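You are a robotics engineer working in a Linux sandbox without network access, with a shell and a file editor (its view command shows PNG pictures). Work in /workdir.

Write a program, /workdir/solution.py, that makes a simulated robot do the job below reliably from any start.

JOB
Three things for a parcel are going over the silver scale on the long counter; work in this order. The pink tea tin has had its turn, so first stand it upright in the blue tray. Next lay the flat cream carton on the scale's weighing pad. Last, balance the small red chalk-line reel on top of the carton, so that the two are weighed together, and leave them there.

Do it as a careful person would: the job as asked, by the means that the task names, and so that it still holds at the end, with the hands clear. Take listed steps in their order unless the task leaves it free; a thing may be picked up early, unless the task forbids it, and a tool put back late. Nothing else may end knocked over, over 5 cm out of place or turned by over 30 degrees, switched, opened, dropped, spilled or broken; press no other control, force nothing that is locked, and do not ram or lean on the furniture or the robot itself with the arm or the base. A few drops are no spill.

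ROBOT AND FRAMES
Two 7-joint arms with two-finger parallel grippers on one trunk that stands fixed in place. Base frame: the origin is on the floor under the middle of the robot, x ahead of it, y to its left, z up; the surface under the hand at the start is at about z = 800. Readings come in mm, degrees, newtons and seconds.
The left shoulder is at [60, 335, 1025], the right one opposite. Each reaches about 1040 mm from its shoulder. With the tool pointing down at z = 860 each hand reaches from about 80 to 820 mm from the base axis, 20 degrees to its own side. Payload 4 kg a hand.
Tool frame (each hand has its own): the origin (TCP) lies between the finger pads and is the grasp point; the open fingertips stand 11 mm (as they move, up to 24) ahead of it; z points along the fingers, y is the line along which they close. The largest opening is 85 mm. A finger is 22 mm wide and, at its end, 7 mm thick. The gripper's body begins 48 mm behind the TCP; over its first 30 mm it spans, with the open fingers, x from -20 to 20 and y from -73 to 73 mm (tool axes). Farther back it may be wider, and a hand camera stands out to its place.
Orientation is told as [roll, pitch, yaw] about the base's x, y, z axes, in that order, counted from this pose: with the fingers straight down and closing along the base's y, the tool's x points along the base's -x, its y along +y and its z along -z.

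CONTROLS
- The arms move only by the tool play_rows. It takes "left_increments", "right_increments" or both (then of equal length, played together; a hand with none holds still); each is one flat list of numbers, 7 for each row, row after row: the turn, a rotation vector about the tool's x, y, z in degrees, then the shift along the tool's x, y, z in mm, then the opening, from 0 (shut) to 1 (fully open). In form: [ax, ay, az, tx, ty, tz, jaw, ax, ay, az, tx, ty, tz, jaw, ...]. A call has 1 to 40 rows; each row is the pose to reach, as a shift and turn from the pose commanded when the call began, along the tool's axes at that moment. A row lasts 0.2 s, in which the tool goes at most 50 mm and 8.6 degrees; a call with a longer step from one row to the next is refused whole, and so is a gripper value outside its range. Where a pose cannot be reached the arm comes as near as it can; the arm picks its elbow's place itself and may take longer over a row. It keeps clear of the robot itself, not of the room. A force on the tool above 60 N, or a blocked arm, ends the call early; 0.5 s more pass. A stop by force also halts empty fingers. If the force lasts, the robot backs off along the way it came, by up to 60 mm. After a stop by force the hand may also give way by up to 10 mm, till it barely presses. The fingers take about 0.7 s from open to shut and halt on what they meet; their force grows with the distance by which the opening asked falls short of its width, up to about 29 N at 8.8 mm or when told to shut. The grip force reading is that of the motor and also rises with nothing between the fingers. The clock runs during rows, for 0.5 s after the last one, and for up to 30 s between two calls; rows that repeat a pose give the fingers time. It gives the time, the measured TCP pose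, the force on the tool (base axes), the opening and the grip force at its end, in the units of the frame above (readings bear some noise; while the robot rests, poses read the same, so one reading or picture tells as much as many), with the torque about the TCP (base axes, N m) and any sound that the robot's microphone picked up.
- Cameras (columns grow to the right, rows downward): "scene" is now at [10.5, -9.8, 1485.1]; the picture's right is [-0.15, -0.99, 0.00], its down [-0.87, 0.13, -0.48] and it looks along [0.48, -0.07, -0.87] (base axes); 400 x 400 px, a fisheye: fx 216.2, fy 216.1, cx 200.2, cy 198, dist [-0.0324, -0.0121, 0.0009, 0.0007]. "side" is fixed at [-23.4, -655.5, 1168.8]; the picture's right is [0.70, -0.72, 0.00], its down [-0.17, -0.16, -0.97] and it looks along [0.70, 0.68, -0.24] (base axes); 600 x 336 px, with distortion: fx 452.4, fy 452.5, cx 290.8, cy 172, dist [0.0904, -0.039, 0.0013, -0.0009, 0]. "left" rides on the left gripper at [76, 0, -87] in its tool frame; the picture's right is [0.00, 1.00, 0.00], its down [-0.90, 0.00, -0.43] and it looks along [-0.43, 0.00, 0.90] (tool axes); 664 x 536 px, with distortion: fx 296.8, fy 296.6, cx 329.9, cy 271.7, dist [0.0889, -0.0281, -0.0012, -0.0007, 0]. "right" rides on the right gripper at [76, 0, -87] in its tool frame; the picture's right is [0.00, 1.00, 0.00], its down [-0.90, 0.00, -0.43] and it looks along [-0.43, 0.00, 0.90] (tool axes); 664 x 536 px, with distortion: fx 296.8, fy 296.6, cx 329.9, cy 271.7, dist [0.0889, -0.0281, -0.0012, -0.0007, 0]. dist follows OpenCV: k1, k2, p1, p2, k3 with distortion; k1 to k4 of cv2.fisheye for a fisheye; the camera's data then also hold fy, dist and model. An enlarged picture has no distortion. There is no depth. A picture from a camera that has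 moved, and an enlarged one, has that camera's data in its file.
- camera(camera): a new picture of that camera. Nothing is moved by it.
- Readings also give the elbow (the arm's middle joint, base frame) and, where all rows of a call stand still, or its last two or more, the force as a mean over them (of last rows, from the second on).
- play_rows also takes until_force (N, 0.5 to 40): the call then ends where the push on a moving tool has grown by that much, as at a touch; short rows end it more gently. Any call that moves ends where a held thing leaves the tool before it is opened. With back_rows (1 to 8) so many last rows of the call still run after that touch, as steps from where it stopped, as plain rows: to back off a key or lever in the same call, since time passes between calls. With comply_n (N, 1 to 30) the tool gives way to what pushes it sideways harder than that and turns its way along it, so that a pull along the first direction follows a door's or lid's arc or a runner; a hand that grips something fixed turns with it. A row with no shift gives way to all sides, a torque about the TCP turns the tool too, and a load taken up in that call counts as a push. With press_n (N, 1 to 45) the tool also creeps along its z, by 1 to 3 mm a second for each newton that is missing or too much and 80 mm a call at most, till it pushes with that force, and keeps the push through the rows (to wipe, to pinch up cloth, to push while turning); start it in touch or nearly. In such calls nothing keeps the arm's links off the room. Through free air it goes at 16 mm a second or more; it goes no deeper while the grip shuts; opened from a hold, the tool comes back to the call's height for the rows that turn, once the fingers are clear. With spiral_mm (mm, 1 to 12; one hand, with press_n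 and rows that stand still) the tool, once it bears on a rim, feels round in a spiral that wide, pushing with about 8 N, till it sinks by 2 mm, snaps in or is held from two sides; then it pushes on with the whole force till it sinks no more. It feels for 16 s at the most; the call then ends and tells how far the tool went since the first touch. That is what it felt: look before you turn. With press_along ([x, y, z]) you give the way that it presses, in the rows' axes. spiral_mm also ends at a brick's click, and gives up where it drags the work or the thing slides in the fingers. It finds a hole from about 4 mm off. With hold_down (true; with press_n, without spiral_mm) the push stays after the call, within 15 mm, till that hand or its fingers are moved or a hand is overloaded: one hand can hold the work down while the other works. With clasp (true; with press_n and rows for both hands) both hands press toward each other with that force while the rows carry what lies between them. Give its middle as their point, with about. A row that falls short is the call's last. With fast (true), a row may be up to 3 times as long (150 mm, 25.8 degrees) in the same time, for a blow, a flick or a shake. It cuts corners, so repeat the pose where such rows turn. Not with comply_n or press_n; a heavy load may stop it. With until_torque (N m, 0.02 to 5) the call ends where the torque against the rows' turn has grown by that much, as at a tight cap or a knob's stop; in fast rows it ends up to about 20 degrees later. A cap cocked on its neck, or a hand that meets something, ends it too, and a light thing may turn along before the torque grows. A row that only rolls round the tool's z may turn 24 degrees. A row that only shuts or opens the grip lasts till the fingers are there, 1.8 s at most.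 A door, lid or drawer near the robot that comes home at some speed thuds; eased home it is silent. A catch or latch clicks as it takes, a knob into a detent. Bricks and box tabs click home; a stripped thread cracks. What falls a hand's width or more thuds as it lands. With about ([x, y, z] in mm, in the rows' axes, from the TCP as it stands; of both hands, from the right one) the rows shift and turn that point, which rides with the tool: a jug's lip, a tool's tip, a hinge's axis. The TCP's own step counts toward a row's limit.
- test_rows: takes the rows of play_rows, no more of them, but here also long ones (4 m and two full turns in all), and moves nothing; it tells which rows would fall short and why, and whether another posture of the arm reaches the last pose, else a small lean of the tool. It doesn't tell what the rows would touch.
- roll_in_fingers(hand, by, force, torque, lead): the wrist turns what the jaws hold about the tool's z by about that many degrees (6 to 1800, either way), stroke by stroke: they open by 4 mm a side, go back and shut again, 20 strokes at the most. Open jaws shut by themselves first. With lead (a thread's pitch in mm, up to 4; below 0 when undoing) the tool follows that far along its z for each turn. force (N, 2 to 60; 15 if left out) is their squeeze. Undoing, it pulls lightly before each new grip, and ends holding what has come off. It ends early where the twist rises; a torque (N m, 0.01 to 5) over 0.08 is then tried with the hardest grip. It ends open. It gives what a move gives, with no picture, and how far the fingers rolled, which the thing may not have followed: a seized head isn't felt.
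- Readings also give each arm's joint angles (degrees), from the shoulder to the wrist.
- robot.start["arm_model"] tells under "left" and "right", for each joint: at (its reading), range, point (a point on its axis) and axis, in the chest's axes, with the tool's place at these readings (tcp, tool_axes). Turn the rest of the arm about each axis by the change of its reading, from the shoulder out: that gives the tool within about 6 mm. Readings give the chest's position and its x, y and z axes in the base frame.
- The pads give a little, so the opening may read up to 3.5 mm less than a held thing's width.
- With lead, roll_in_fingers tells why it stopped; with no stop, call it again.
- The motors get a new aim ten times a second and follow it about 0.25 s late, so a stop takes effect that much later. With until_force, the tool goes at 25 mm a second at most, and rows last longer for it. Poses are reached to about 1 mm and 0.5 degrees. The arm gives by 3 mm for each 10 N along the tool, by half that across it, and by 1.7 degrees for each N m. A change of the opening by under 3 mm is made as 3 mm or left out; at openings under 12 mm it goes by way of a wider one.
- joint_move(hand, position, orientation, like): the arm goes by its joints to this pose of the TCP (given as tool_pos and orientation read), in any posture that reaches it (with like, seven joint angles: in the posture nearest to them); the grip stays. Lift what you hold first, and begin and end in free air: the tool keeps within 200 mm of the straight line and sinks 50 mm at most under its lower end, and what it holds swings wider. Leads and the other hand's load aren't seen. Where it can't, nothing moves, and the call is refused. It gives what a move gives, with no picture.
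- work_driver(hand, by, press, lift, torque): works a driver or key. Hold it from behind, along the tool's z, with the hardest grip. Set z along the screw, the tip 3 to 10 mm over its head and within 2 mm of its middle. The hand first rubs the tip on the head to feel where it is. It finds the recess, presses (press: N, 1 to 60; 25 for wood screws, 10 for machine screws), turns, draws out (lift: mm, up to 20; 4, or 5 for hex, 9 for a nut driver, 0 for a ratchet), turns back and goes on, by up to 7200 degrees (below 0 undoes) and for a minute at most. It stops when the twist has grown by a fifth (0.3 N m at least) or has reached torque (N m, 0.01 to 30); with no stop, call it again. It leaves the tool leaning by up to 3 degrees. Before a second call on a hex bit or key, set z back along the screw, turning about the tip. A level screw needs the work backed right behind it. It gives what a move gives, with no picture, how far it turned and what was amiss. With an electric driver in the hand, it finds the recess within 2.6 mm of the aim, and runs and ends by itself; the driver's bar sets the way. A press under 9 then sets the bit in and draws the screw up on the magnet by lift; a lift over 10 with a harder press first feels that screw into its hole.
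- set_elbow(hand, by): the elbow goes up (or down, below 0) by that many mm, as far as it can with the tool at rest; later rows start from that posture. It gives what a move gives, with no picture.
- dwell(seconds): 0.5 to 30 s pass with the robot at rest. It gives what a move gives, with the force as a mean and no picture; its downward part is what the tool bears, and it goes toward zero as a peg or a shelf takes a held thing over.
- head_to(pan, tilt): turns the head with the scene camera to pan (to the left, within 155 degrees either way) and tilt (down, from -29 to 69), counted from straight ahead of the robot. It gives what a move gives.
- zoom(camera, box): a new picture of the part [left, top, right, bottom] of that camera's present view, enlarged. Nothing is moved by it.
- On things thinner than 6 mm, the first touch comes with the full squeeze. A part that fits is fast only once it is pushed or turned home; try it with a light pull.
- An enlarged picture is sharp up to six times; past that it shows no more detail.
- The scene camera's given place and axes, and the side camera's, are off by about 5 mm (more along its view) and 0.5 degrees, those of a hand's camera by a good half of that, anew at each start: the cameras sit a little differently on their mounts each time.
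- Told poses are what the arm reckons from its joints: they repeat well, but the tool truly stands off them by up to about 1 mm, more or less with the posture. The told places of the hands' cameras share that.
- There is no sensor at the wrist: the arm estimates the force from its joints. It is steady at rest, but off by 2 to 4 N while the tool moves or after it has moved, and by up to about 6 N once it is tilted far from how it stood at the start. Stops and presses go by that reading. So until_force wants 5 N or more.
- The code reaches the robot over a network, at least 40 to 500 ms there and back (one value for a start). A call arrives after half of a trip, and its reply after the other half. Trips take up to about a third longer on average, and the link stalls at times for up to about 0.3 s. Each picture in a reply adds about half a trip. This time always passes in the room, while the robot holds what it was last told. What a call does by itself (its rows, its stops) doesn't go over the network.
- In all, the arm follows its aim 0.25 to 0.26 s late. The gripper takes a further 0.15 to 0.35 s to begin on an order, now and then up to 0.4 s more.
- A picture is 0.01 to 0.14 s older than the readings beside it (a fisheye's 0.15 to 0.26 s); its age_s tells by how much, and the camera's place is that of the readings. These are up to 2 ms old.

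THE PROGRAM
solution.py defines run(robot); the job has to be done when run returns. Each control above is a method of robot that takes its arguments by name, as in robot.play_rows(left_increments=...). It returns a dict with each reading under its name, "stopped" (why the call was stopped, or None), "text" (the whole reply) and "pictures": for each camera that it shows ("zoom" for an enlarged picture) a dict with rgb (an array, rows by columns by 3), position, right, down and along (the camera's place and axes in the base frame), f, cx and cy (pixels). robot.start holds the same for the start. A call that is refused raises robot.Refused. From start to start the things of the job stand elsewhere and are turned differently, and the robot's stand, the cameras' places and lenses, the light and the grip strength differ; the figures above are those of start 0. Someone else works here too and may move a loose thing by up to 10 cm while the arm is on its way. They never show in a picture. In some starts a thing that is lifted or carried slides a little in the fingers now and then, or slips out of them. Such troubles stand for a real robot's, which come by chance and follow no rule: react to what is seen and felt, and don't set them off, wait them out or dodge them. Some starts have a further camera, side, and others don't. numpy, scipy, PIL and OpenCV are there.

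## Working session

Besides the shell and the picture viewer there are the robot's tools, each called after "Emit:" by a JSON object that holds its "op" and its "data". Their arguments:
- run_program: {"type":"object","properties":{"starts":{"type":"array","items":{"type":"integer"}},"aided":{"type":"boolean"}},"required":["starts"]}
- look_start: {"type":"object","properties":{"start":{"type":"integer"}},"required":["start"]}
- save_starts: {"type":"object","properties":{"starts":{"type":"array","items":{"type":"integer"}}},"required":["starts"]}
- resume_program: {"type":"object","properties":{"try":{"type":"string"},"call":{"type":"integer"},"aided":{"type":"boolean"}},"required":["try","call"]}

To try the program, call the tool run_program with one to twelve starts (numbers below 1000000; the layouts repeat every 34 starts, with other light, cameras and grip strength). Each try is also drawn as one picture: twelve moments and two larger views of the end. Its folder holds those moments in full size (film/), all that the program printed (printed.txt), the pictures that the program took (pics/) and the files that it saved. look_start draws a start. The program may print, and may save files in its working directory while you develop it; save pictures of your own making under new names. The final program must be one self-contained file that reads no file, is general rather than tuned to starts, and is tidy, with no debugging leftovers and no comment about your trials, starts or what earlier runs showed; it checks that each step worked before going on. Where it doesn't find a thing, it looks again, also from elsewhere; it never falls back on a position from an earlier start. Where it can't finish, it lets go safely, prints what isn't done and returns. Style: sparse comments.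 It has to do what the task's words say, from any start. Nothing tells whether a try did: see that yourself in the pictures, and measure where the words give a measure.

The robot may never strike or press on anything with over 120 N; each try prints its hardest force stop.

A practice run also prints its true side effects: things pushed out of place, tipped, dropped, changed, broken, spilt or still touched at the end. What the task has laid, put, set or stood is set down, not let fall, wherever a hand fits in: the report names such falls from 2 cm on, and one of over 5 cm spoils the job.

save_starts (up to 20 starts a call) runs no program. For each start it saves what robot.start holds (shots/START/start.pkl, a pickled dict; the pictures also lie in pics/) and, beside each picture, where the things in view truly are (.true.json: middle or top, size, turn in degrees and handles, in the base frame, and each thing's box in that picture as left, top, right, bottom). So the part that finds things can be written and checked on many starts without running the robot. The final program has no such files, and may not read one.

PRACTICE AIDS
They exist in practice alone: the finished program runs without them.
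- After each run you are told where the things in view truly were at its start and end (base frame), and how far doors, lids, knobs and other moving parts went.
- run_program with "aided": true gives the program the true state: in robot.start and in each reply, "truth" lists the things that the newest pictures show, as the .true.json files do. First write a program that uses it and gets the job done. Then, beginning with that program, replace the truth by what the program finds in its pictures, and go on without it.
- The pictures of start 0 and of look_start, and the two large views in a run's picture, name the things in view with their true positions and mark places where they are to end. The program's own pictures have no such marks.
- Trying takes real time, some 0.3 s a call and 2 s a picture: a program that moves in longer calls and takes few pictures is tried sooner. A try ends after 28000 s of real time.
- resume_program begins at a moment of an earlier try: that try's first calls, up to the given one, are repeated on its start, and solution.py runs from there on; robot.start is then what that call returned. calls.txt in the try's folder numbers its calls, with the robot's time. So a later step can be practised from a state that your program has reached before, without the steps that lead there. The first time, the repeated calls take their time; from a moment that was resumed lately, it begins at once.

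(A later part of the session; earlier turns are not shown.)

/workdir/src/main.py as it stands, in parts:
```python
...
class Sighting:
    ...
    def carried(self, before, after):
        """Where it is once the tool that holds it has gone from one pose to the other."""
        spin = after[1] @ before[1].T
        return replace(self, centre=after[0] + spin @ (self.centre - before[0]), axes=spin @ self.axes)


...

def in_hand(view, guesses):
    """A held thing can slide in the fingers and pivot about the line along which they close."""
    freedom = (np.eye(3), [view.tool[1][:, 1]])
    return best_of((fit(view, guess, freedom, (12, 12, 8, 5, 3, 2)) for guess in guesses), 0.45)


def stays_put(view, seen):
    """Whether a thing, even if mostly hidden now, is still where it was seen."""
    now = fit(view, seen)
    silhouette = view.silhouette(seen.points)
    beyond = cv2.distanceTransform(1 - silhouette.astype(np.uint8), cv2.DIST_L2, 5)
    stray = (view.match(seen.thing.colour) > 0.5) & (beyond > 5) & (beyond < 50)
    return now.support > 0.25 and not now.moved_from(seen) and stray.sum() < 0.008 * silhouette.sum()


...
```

```bash
cd /workdir && sed -n 520,1100p src/main.py
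```

```text
        return -290 <= yaw - np.degrees(np.arctan2(y, x)) <= -22

    def play(self, rows, **options):
        try:
            reply = self.robot.play_rows(**{self.side + "_increments": np.ravel(rows).tolist()}, **options)
        except self.robot.Refused as refusal:
            raise Setback(refusal)
        self.readings.update(reply)
        return reply["stopped"]

    def move(self, position, yaw=None, lean=None, step=30.0, touch=None):
        """A straight move. With touch (N) it ends early at a contact, and then returns True."""
        start = np.array([*self.position, self.yaw, self.lean])
        goal = np.array([*position, start[3] if yaw is None else yaw, start[4] if lean is None else lean])
        count = max(np.linalg.norm((goal - start)[:3]) / step, np.abs(goal - start)[3:].sum() / 5, 1)
        legs = int(np.ceil(count / 32))
        shares = np.linspace(0, 1, int(np.ceil(count / legs)) + 1)[1:]
        if touch is None:
            shares = shares ** 2 * (3 - 2 * shares)
        for leg in range(legs):
            origin, axes = self.tool
            path = start + np.outer((leg + shares) / legs, goal - start)
            rows = [[*Rotation.from_matrix(axes.T @ attitude(*pose[3:])).as_rotvec(degrees=True),
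                     *(pose[:3] - origin) @ axes, self.opening / FULL_OPENING] for pose in path]
            self.aimed_yaw = path[len(path) // 2, 3]
            stopped = self.play(rows, **({} if touch is None else {"until_force": touch}))
            if self.gripping and not self.holding:
                raise Setback("it slipped out of the fingers")
            if stopped and touch is not None:
                return True
            if stopped:
                raise Setback(stopped)
            if np.linalg.norm(self.position - path[-1, :3]) > 8 or abs(self.yaw - path[-1, 3]) > 5:
                raise Setback("the arm fell short of its aim")
        return False

    def move_near(self, position, yaw, lean=0.0):
        """A free move to this pose, drawn in toward the shoulder as far as the reach demands."""
        goal = self.drawn_in(position, [(yaw, lean)])
        if self.slack_between((*self.position, self.yaw, self.lean), (*goal, yaw, lean)) < 10:
            turning_place = self.drawn_in(goal, np.linspace((self.yaw, self.lean), (yaw, lean), 12))
            self.move(turning_place)
            self.move(turning_place, yaw, lean)
        self.move(goal, yaw, lean)

    def rise(self, height=TRAVEL):
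        if self.position[2] < height - 10:
            self.move(self.position + min(50.0, height - self.position[2]) * UP, step=15)
        if self.position[2] < height - 10:
            self.move_near(at_height(self.position, height), self.yaw, self.lean)

    def lower_to_touch(self, depth):
        """Goes down till something bears. A stop counts only if it comes again at the same height."""
        end = self.position - depth * UP
        height = None
        while self.move(end, step=2.0, touch=5):
            if height is not None and height - self.position[2] < 2.5:
                return True
            height = self.position[2]
        return False

    def set_jaws(self, opening):
        self.opening = min(opening, FULL_OPENING)
        self.play([[0, 0, 0, 0, 0, 0, self.opening / FULL_OPENING]] * 2)

    def grip(self, width, squeeze):
        self.gripping = True
        self.set_jaws(width - squeeze)
        if not self.holding or self.width > width + 4:
            raise Setback("the fingers did not close on it properly")

    def release(self):
        self.gripping = False
        self.set_jaws(self.width + 16)

    def take_posture(self, pose):
        """Goes to a pose with the elbow up and the joints away from their limits."""
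        try:
            reply = self.robot.joint_move(hand=self.side, position=[float(v) for v in pose[:3]],
                                          orientation=[0.0, float(pose[4]), float(pose[3])], like=ELBOW_UP)
            self.readings.update(reply)
            self.aimed_yaw = pose[3]
        except self.robot.Refused:
            self.move(pose[:3], *pose[3:])

    def look(self):
        picture = self.robot.camera(camera=self.side)["pictures"][self.side]
        view = View(picture, self.tool, self.width, self.camera_error, self.wood)
        self.wood = view.wood
        return view

    def calibrate(self):
        """Corrects the camera's told place by where it sees the open fingers."""
        view = self.look()
        view.clear = view.framed
        position, axes = self.tool
        seen = fit(view, Sighting(finger_pads(self.width), position, axes), (np.eye(3), []), (8, 6, 4, 2, 1.5))
        error = self.camera_error + (position - seen.centre) @ axes
        if seen.support < 0.4 or np.linalg.norm(error) > 14:
            return False
        self.camera_error = error
        return True


# ---------------------------------------------------------------- the job

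@dataclass
class Grasp:
    yaw: float
    lean: float
    width: float
    margin: float
    along: float
    put_yaw: float

    def position(self, seen):
        """The TCP that has the fingertips just above the thing's underside."""
        fingers = attitude(self.yaw, self.lean)[:, 2]
        tip = seen.centre + self.along * seen.axes[:, 0] + 7 * at_height(fingers, 0)
        tip[2] += 2.5 + 6 * abs(np.sin(np.radians(self.lean))) - seen.thing.size[2] / 2
        return tip - fingertip(self.width) * fingers


class Job:
    def __init__(self, robot):
        readings = dict(robot.start)
        self.arm = Arm(robot, "right", readings)
        self.watcher = Arm(robot, "left", readings)
        self.last_seen = {}
        self.around_tin = False

    def note(self, seen):
        if seen is not None:
            self.last_seen[seen.thing.name] = seen
        return seen

    def prepare(self):
        arm = self.arm
        self.visit(self.watcher, VIEWPOINTS["left"][0])
        arm.take_posture(VIEWPOINTS["right"][0])
        arm.set_jaws(FULL_OPENING)
        for pose in VIEWPOINTS["right"][1:3]:
            if arm.calibrate():
                break
            self.visit(arm, pose)

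    def visit(self, arm, pose):
        with suppress(Setback):     # a picture from short of the viewpoint serves as well
            arm.move_near(pose[:3], *pose[3:])

    def search(self, arm, kinds):
        """Looks from where the hand is, then from each viewpoint in turn."""
        for pose in [None] + VIEWPOINTS[arm.side]:
            if pose is not None:
                arm.rise()
                self.visit(arm, pose)
            view = arm.look()
            seen = self.note(detect(view, kinds))
            if seen is not None:
                return view, seen
        raise Setback(f"the {kinds[0].name} is nowhere to be seen")

    def look_down_on(self, point, height=TRAVEL):
        arm = self.arm
        arm.rise()
        yaw = arm.yaw if arm.can_turn_to(point, arm.yaw) else -90.0
        target = at_height(point, height)
        lean = max((0.0, 15.0, -15.0), key=lambda a: min(arm.slack(target, yaw, a), 30))
        arm.move_near(target, yaw, lean)
        return arm.look()

    def inspect(self, kinds):
        """Finds a small thing and measures it from right above."""
        seen = self.last_seen.get(kinds[0].name)
        for _ in range(4):
            if seen is None:
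                _, seen = self.search(self.arm, kinds)
            view = self.look_down_on(seen.centre)
            aim, seen = seen, self.note(measure(view, kinds) or detect(view, kinds))
            if seen is not None and seen.quality >= 0.7 and apart(seen.centre, aim.centre) < 50:
                return view, seen
        raise Setback(f"the {kinds[0].name} cannot be made out")

    # The tin

    def find_tray(self):
        """The tray, seen from above by the watching hand."""
        _, tray = self.search(self.watcher, [TRAY])
        self.visit(self.watcher, (410, np.clip(tray.centre[1] + 30, 280, 520), 1140, 10, 0))
        return self.search(self.watcher, [TRAY])

    def see_lid(self, expected):
        view = self.arm.look()
        lid = best_of([fit(view, expected, UPRIGHT)], 0.7) or detect(view, [LID], 0.7)
        if lid is None:
            raise Setback("the tin is not where it stood")
        return self.note(fit(view, lid, UPRIGHT, (4, 3)))

    def tin_grasp(self, lid):
        yaw = -90 + wrap(lid.yaw, 90)
        return lid.centre + (TIN_GRIP_HEIGHT - LID_ABOVE_FOOT) * UP - TIN_GRIP_SHORT * ahead(yaw), yaw

    def face_tin(self, lid):
        """Brings the open hand in front of the tin. Returns the lid once two looks agree on it."""
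        arm = self.arm
        arm.set_jaws(FULL_OPENING)
        grasp, yaw = self.tin_grasp(lid)
        arm.rise(grasp[2] + 110)
        arm.move(grasp - 100 * ahead(yaw) + 110 * UP, yaw, TIN_LEAN)
        lid = self.see_lid(lid)
        for _ in range(6):
            grasp, yaw = self.tin_grasp(lid)
            arm.move(grasp - TIN_STANDOFF * ahead(yaw), yaw, TIN_LEAN, step=20)
            before, lid = lid, self.see_lid(lid)
            if np.linalg.norm(lid.centre - before.centre) < 2 and not lid.moved_from(before):
                return lid
        raise Setback("the tin does not stand still")

    def take_tin(self, lid):
        arm = self.arm
        grasp, yaw = self.tin_grasp(lid)
        self.around_tin = True
        if arm.move(grasp, yaw, TIN_LEAN, step=5, touch=10):
            raise Setback("the fingers met something beside the tin")
        between = in_hand(arm.look(), [lid])
        if between is None or apart(between.centre, lid.centre) > 8:
            raise Setback("the tin is not between the fingers")
        arm.grip(TIN_WIDTH, 12)
        return between

    def held_lid(self, expected):
        """The lid as it now sits in the hand: a tin that slides comes to hang by its lid, tilted."""
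        view = self.arm.look()
        position, axes = view.tool
        hanging = Sighting(LID, position + axes @ (21, 0, 13), axes @ turn("y", 90))
        lid = in_hand(view, [expected, hanging])
        if lid is None:
            raise Setback("the tin is not seen in the hand")
        return lid

    def carry_tin(self, lid, foot, yaw):
        """Brings the tin's foot to this point, as upright as the wrist can hold it."""
        arm = self.arm
        lean = min(86.0, arm.lean + np.degrees(np.arcsin(lid.axes[:, 2] @ ahead(arm.yaw))))
        before = arm.tool
        turned = lid.carried(before, (np.zeros(3), attitude(yaw, lean)))
        position = foot - (turned.centre - LID_ABOVE_FOOT * turned.axes[:, 2])
        position[2] += TIN_WIDTH / 2 * np.sin(np.radians(turned.tilt))
        arm.move(position, yaw, lean, step=20)
        return self.held_lid(lid.carried(before, arm.tool))

    def put_tin_in_tray(self, lid):
        """Sets the held tin down on a free spot. Returns the tray and the lid as they are seen then."""
        arm = self.arm
        clear = TRAY_RIM + 40   # room for the tin to sag in the fingers on its way over the rim
        lid = self.carry_tin(lid, at_height(lid.centre, clear), arm.yaw)
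        waiting, waiting_yaw = at_height(lid.centre, clear), arm.yaw
        for _ in range(3):
            view, tray = self.find_tray()
            spot, room = free_spot(view, tray, waiting_yaw)
            if room < 5:
                raise Setback("the tray shows no room for the tin")
            yaw = next((waiting_yaw + by for by in (0, -10, 10, -20, 20, -30, -40)
                        if arm.slack(spot + 120 * UP, waiting_yaw + by, 86) > 35), None)
            if yaw is None:
                raise Setback("the tray is out of reach")
            lid = self.carry_tin(lid, at_height(spot, clear), yaw)
            if stays_put(self.watcher.look(), tray):
                break
            lid = self.carry_tin(lid, waiting, waiting_yaw)
        else:
            raise Setback("the tray does not stay in its place")
        lid = self.carry_tin(lid, spot + 35 * UP, yaw)
        self.carry_tin(lid, spot + 22 * UP, yaw)
        if not arm.lower_to_touch(45):
            raise Setback("the tin found no floor")
        arm.release()
        self.back_off()
        return tray, self.see_lid(Sighting(LID, spot + LID_ABOVE_FOOT * UP, turn("z", yaw)))

    def stands_in(self, tray, lid):
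        """Whether the tin in front of the hand stands upright on the tray's floor."""
        inside = np.abs(tray.local(lid.centre)[:2]) < np.array(TRAY.size[:2]) / 2 - TIN_WIDTH / 2
        on_floor = abs(lid.centre[2] - LID_ABOVE_FOOT - TRAY_FLOOR) < 7
        return inside.all() and on_floor and fit(self.arm.look(), lid, FREE, (5, 3, 2)).tilt < 5

    def stand_tin_in_tray(self):
        arm = self.arm
        _, lid = self.search(arm, [LID])
        _, tray = self.find_tray()
        lid = self.face_tin(lid)
        if not self.stands_in(tray, lid):
            tray, lid = self.put_tin_in_tray(self.take_tin(lid))
            if not self.stands_in(tray, lid):
                raise Setback("the tin does not stand upright on the tray's floor")
        arm.rise(TRAVEL + 40)
        self.visit(self.watcher, PARKED)
        arm.move(VIEWPOINTS["right"][2][:3], -90, 15)
        arm.take_posture(VIEWPOINTS["right"][0])

    def back_off(self):
        """Draws the open hand away from the tin, its fingers below the lid and its wrist above the tray's rim."""
        arm = self.arm
        dip = np.clip(arm.position[2] - TRAY_FLOOR - TIN_GRIP_HEIGHT, 0, 18)
        if arm.move(arm.position - dip * UP, lean=TIN_LEAN, step=3, touch=10):
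            arm.move(arm.position + 8 * UP)
        arm.move(arm.position - TIN_STANDOFF * ahead(arm.yaw), lean=TIN_LEAN, step=12)
        self.around_tin = False

    # The carton and the reel

    def find_pad(self):
        """The scale and the middle of its pad."""
        for height in (TRAVEL + 50, TRAVEL + 90, TRAVEL + 20):
            scale = self.last_seen.pop(SCALE.name, None) or self.search(self.arm, [SCALE])[1]
            view = self.look_down_on(scale.centre, height)
            scale = detect(view, [SCALE], 0.7)
            pad = scale and pad_of(view, scale)
            if pad is not None:
                return self.note(scale), pad
        raise Setback("the scale's pad cannot be made out")

    def plan_grasp(self, view, seen, goal, goal_yaw):
        """The grasp with the most room about it that the arm reaches both here and at the goal."""
        arm, size = self.arm, seen.thing.size
        around = cv2.dilate(view.silhouette(seen.points).astype(np.uint8), np.ones((9, 9), np.uint8)) == 0
        clutter = view.match(not_wood if seen.underside < PAD - 4 else cream_or_red) * around
        tin = self.last_seen[LID.name].centre
        shifts = (0.0, 25.0, -25.0) if size[0] > 100 else (0.0,)
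        options = []
        for quarters, along, margin in product(range(-5, 3), shifts, (8.0, 5.0)):
            yaw, width = wrap(seen.yaw, 180) + 90 * quarters, size[1 - quarters % 2]
            if width + 2 * margin > FULL_OPENING or not arm.can_turn_to(seen.centre, yaw):
                continue
            axes, middle = turn("z", yaw), at_height(seen.centre + along * seen.axes[:, 0], seen.underside + 12)
            side = (width / 2 + margin + 5) * axes[:, 1]
            crowding = 8 * sum(view.share(clutter, grid(middle + way * side, axes, (12, 6), 2)) for way in (1, -1))
            crowding += 1.5 * view.share(clutter, grid(middle + 80 * ahead(yaw), axes, (24, 45), 4))
            crowding += 1.0 * view.share(clutter, grid(middle, axes, (20, 75), 4))
            for lean, put_quarters in product((0.0, 8.0, -8.0, 16.0, -16.0, 24.0, -24.0), range(-4, 2)):
                grasp = Grasp(yaw, lean, width, margin, along, wrap(goal_yaw, 180) + 90 * put_quarters)
                camera = goal + attitude(grasp.put_yaw, lean) @ (76, 0, -100)
                if not arm.can_turn_to(goal, grasp.put_yaw) or apart(camera, tin) < 85:
                    continue
                lifted, over_goal = grasp.position(seen) + 70 * UP, goal + 60 * UP
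                slack = min(arm.slack(lifted, yaw, lean),
                            arm.slack_between((*lifted, yaw, lean), (*over_goal, grasp.put_yaw, lean)))
                if slack < 10:
                    continue
                cost = crowding + abs(lean) / 20 + abs(along) / 30 + (8 - margin) / 10 + max(0, 35 - slack) / 15
                cost += 0.4 * (quarters % 2) + 0.7 * ((quarters + put_quarters) % 2) + abs(grasp.put_yaw - yaw) / 400
                options.append((cost, grasp))
        if not options:
            raise Setback(f"the {seen.thing.name} lies out of reach")
        return min(options, key=lambda option: option[0])[1]

    def close_in(self, seen, grasp):
        """Goes down in stages with a look at each. Returns the thing between the fingers, or None if it moved."""
        arm = self.arm
        height = np.ptp(seen.points[:, 2])
        freedom = LEVEL if seen.tilt < 1 else UPRIGHT
        arm.set_jaws(grasp.width + 2 * grasp.margin)
        arm.move_near(at_height(grasp.position(seen), TRAVEL), grasp.yaw, grasp.lean)
        for above in (height + 40, height + 5, 0):
            target = grasp.position(seen) + above * UP
            if arm.move(target, grasp.yaw, grasp.lean, *((20, None) if above > height + 5 else (4, 8))):
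                if arm.position[2] - grasp.position(seen)[2] > seen.thing.size[2] - 12:
                    return None
                arm.move(arm.position + 2 * UP)
            now = best_of([fit(arm.look(), seen, freedom)], 0.45)
            if now is None or now.moved_from(seen):
                return None
            if above:
                grasp.yaw += wrap(now.yaw - seen.yaw)
                seen = self.note(now)
        return now

    def pick_up(self, kinds, squeeze, goal, goal_yaw):
        for _ in range(6):
            view, seen = self.inspect(kinds)
            grasp = self.plan_grasp(view, seen, goal, goal_yaw)
            between = self.close_in(seen, grasp)
            if between is not None:
                self.arm.grip(grasp.width, squeeze)
                return between, grasp
        raise Setback(f"the {kinds[0].name} keeps getting away from the fingers")

    def carry(self, held, position, yaw):
        """Moves the hand and looks at how the held thing sits afterwards."""
        arm = self.arm
        before = arm.tool
        arm.move(position, yaw, step=20)
        view = arm.look()
        held = in_hand(view, [held.carried(before, arm.tool)])
        if held is None:
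            raise Setback("it is not seen in the hand")
        return view, self.note(held)

    def put_on(self, held, grasp, base, goal):
        """Carries the held thing low to a goal on the sighted base, and sets it down by touch."""
        arm = self.arm
        level = goal[2] + 25

        def lift():
            return (level - held.points[:, 2].min()) * UP

        _, held = self.carry(held, arm.position + lift(), grasp.yaw)
        yaw = grasp.put_yaw
        for _ in range(4):
            offset = turn("z", yaw - arm.yaw) @ (held.centre - arm.position)
            view, held = self.carry(held, at_height(goal - offset, arm.position[2]) + lift(), yaw)
            view.clear &= ~view.silhouette(held.points)
            now = fit(view, base, LEVEL, (10, 6, 4, 3))
            if now.support < 0.5 or now.visible < 0.15 or apart(now.centre, base.centre) > 10:
                raise Setback(f"the {base.thing.name} is no longer where it was")
            if apart(held.centre, goal) < 4:
                break
        if not arm.lower_to_touch(45):
            raise Setback(f"the {held.thing.name} found nothing to rest on")
        arm.release()
        arm.rise()

    def on_pad(self, carton, pad):
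        return abs(carton.underside - PAD) < 6 and carton.tilt < 6 and apart(carton.centre, pad) < 20

    def lay_carton_on_pad(self):
        scale, pad = self.find_pad()
        held, grasp = self.pick_up(CARTON_BARE_OR_LOADED, 5, pad, scale.yaw + 90)
        self.put_on(held, grasp, scale, pad)
        _, carton = self.inspect(CARTON_BARE_OR_LOADED)
        if not self.on_pad(carton, pad):
            raise Setback("the carton does not lie flat on the pad")

    def balance_reel_on_carton(self):
        _, pad = self.find_pad()
        _, carton = self.inspect(CARTON_BARE_OR_LOADED)
        if not self.on_pad(carton, pad):
            self.persist(self.lay_carton_on_pad)
            _, carton = self.inspect(CARTON_BARE_OR_LOADED)
        top = at_height(carton.centre, CARTON_TOP)
        held, grasp = self.pick_up(REEL_ANY_WAY_UP, 10, top, carton.yaw)
        self.put_on(held, grasp, carton, top)
        _, reel = self.inspect(REEL_ANY_WAY_UP)
        _, carton = self.inspect(CARTON_BARE_OR_LOADED)
        if not self.on_pad(carton, pad) or apart(reel.centre, carton.centre) > 12 or reel.underside < PAD + 9:
            raise Setback("the reel does not rest on the carton")

    # Recovery

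    def let_go(self):
        """Sets down whatever is still held, and draws the hand clear."""
        arm = self.arm
        with suppress(Setback):
            if arm.holding:
                arm.lower_to_touch(arm.position[2] - COUNTER - 15)
        with suppress(Setback):
            if arm.gripping:
                arm.release()
            if self.around_tin:
                self.back_off()
            arm.rise(TRAVEL + 40)

    def persist(self, step, tries=10):
        for _ in range(tries):
            try:
                return step()
            except Setback as setback:
                reason = setback
                print(f"{step.__name__.replace('_', ' ')}: {reason}")
                self.let_go()
        raise Unfinished(reason)


def run(robot):
    job = Job(robot)
    steps = [job.prepare, job.stand_tin_in_tray, job.lay_carton_on_pad, job.balance_reel_on_carton]
    try:
        while steps:
            job.persist(steps[0])
            steps.pop(0)
        job.visit(job.arm, (420, -200, 1070, -90, 0))
        print("Done: the tin stands in the tray, and the reel rests on the carton on the scale's pad.")
    except (Unfinished, robot.Refused) as reason:
        job.let_go()
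        print(f"Stopped ({reason}). Not done: " + ", ".join(s.__name__.replace("_", " ") for s in steps))
```

```bash
cd /workdir && python - <<'E'
s=open('src/main.py').read()
a='''def in_hand(view, guesses):'''
b='''def in_hand(view, guesses, least=0.45):'''
assert s.count(a)==1; s=s.replace(a,b)
a='''(12, 12, 8, 5, 3, 2)) for guess in guesses), 0.45)'''
b='''(12, 12, 8, 5, 3, 2)) for guess in guesses), least)'''
assert s.count(a)==1; s=s.replace(a,b)
a='''held = in_hand(view, [held.carried(before, arm.tool)])'''
b='''held = in_hand(view, [held.carried(before, arm.tool)], least=0.35)'''
assert s.count(a)==1; s=s.replace(a,b)
a='''now.support > 0.25 and'''
b='''now.support > 0.15 and'''
assert s.count(a)==1; s=s.replace(a,b)
open('src/main.py','w').write(s)
E
cp src/main.py solution.py && python -c "import ast;ast.parse(open('solution.py').read())" && (python -m pyflakes solution.py || true) && grep -n "truth\|open(\|pickle" solution.py
```

```text
python3.13: No module named pyflakes
```

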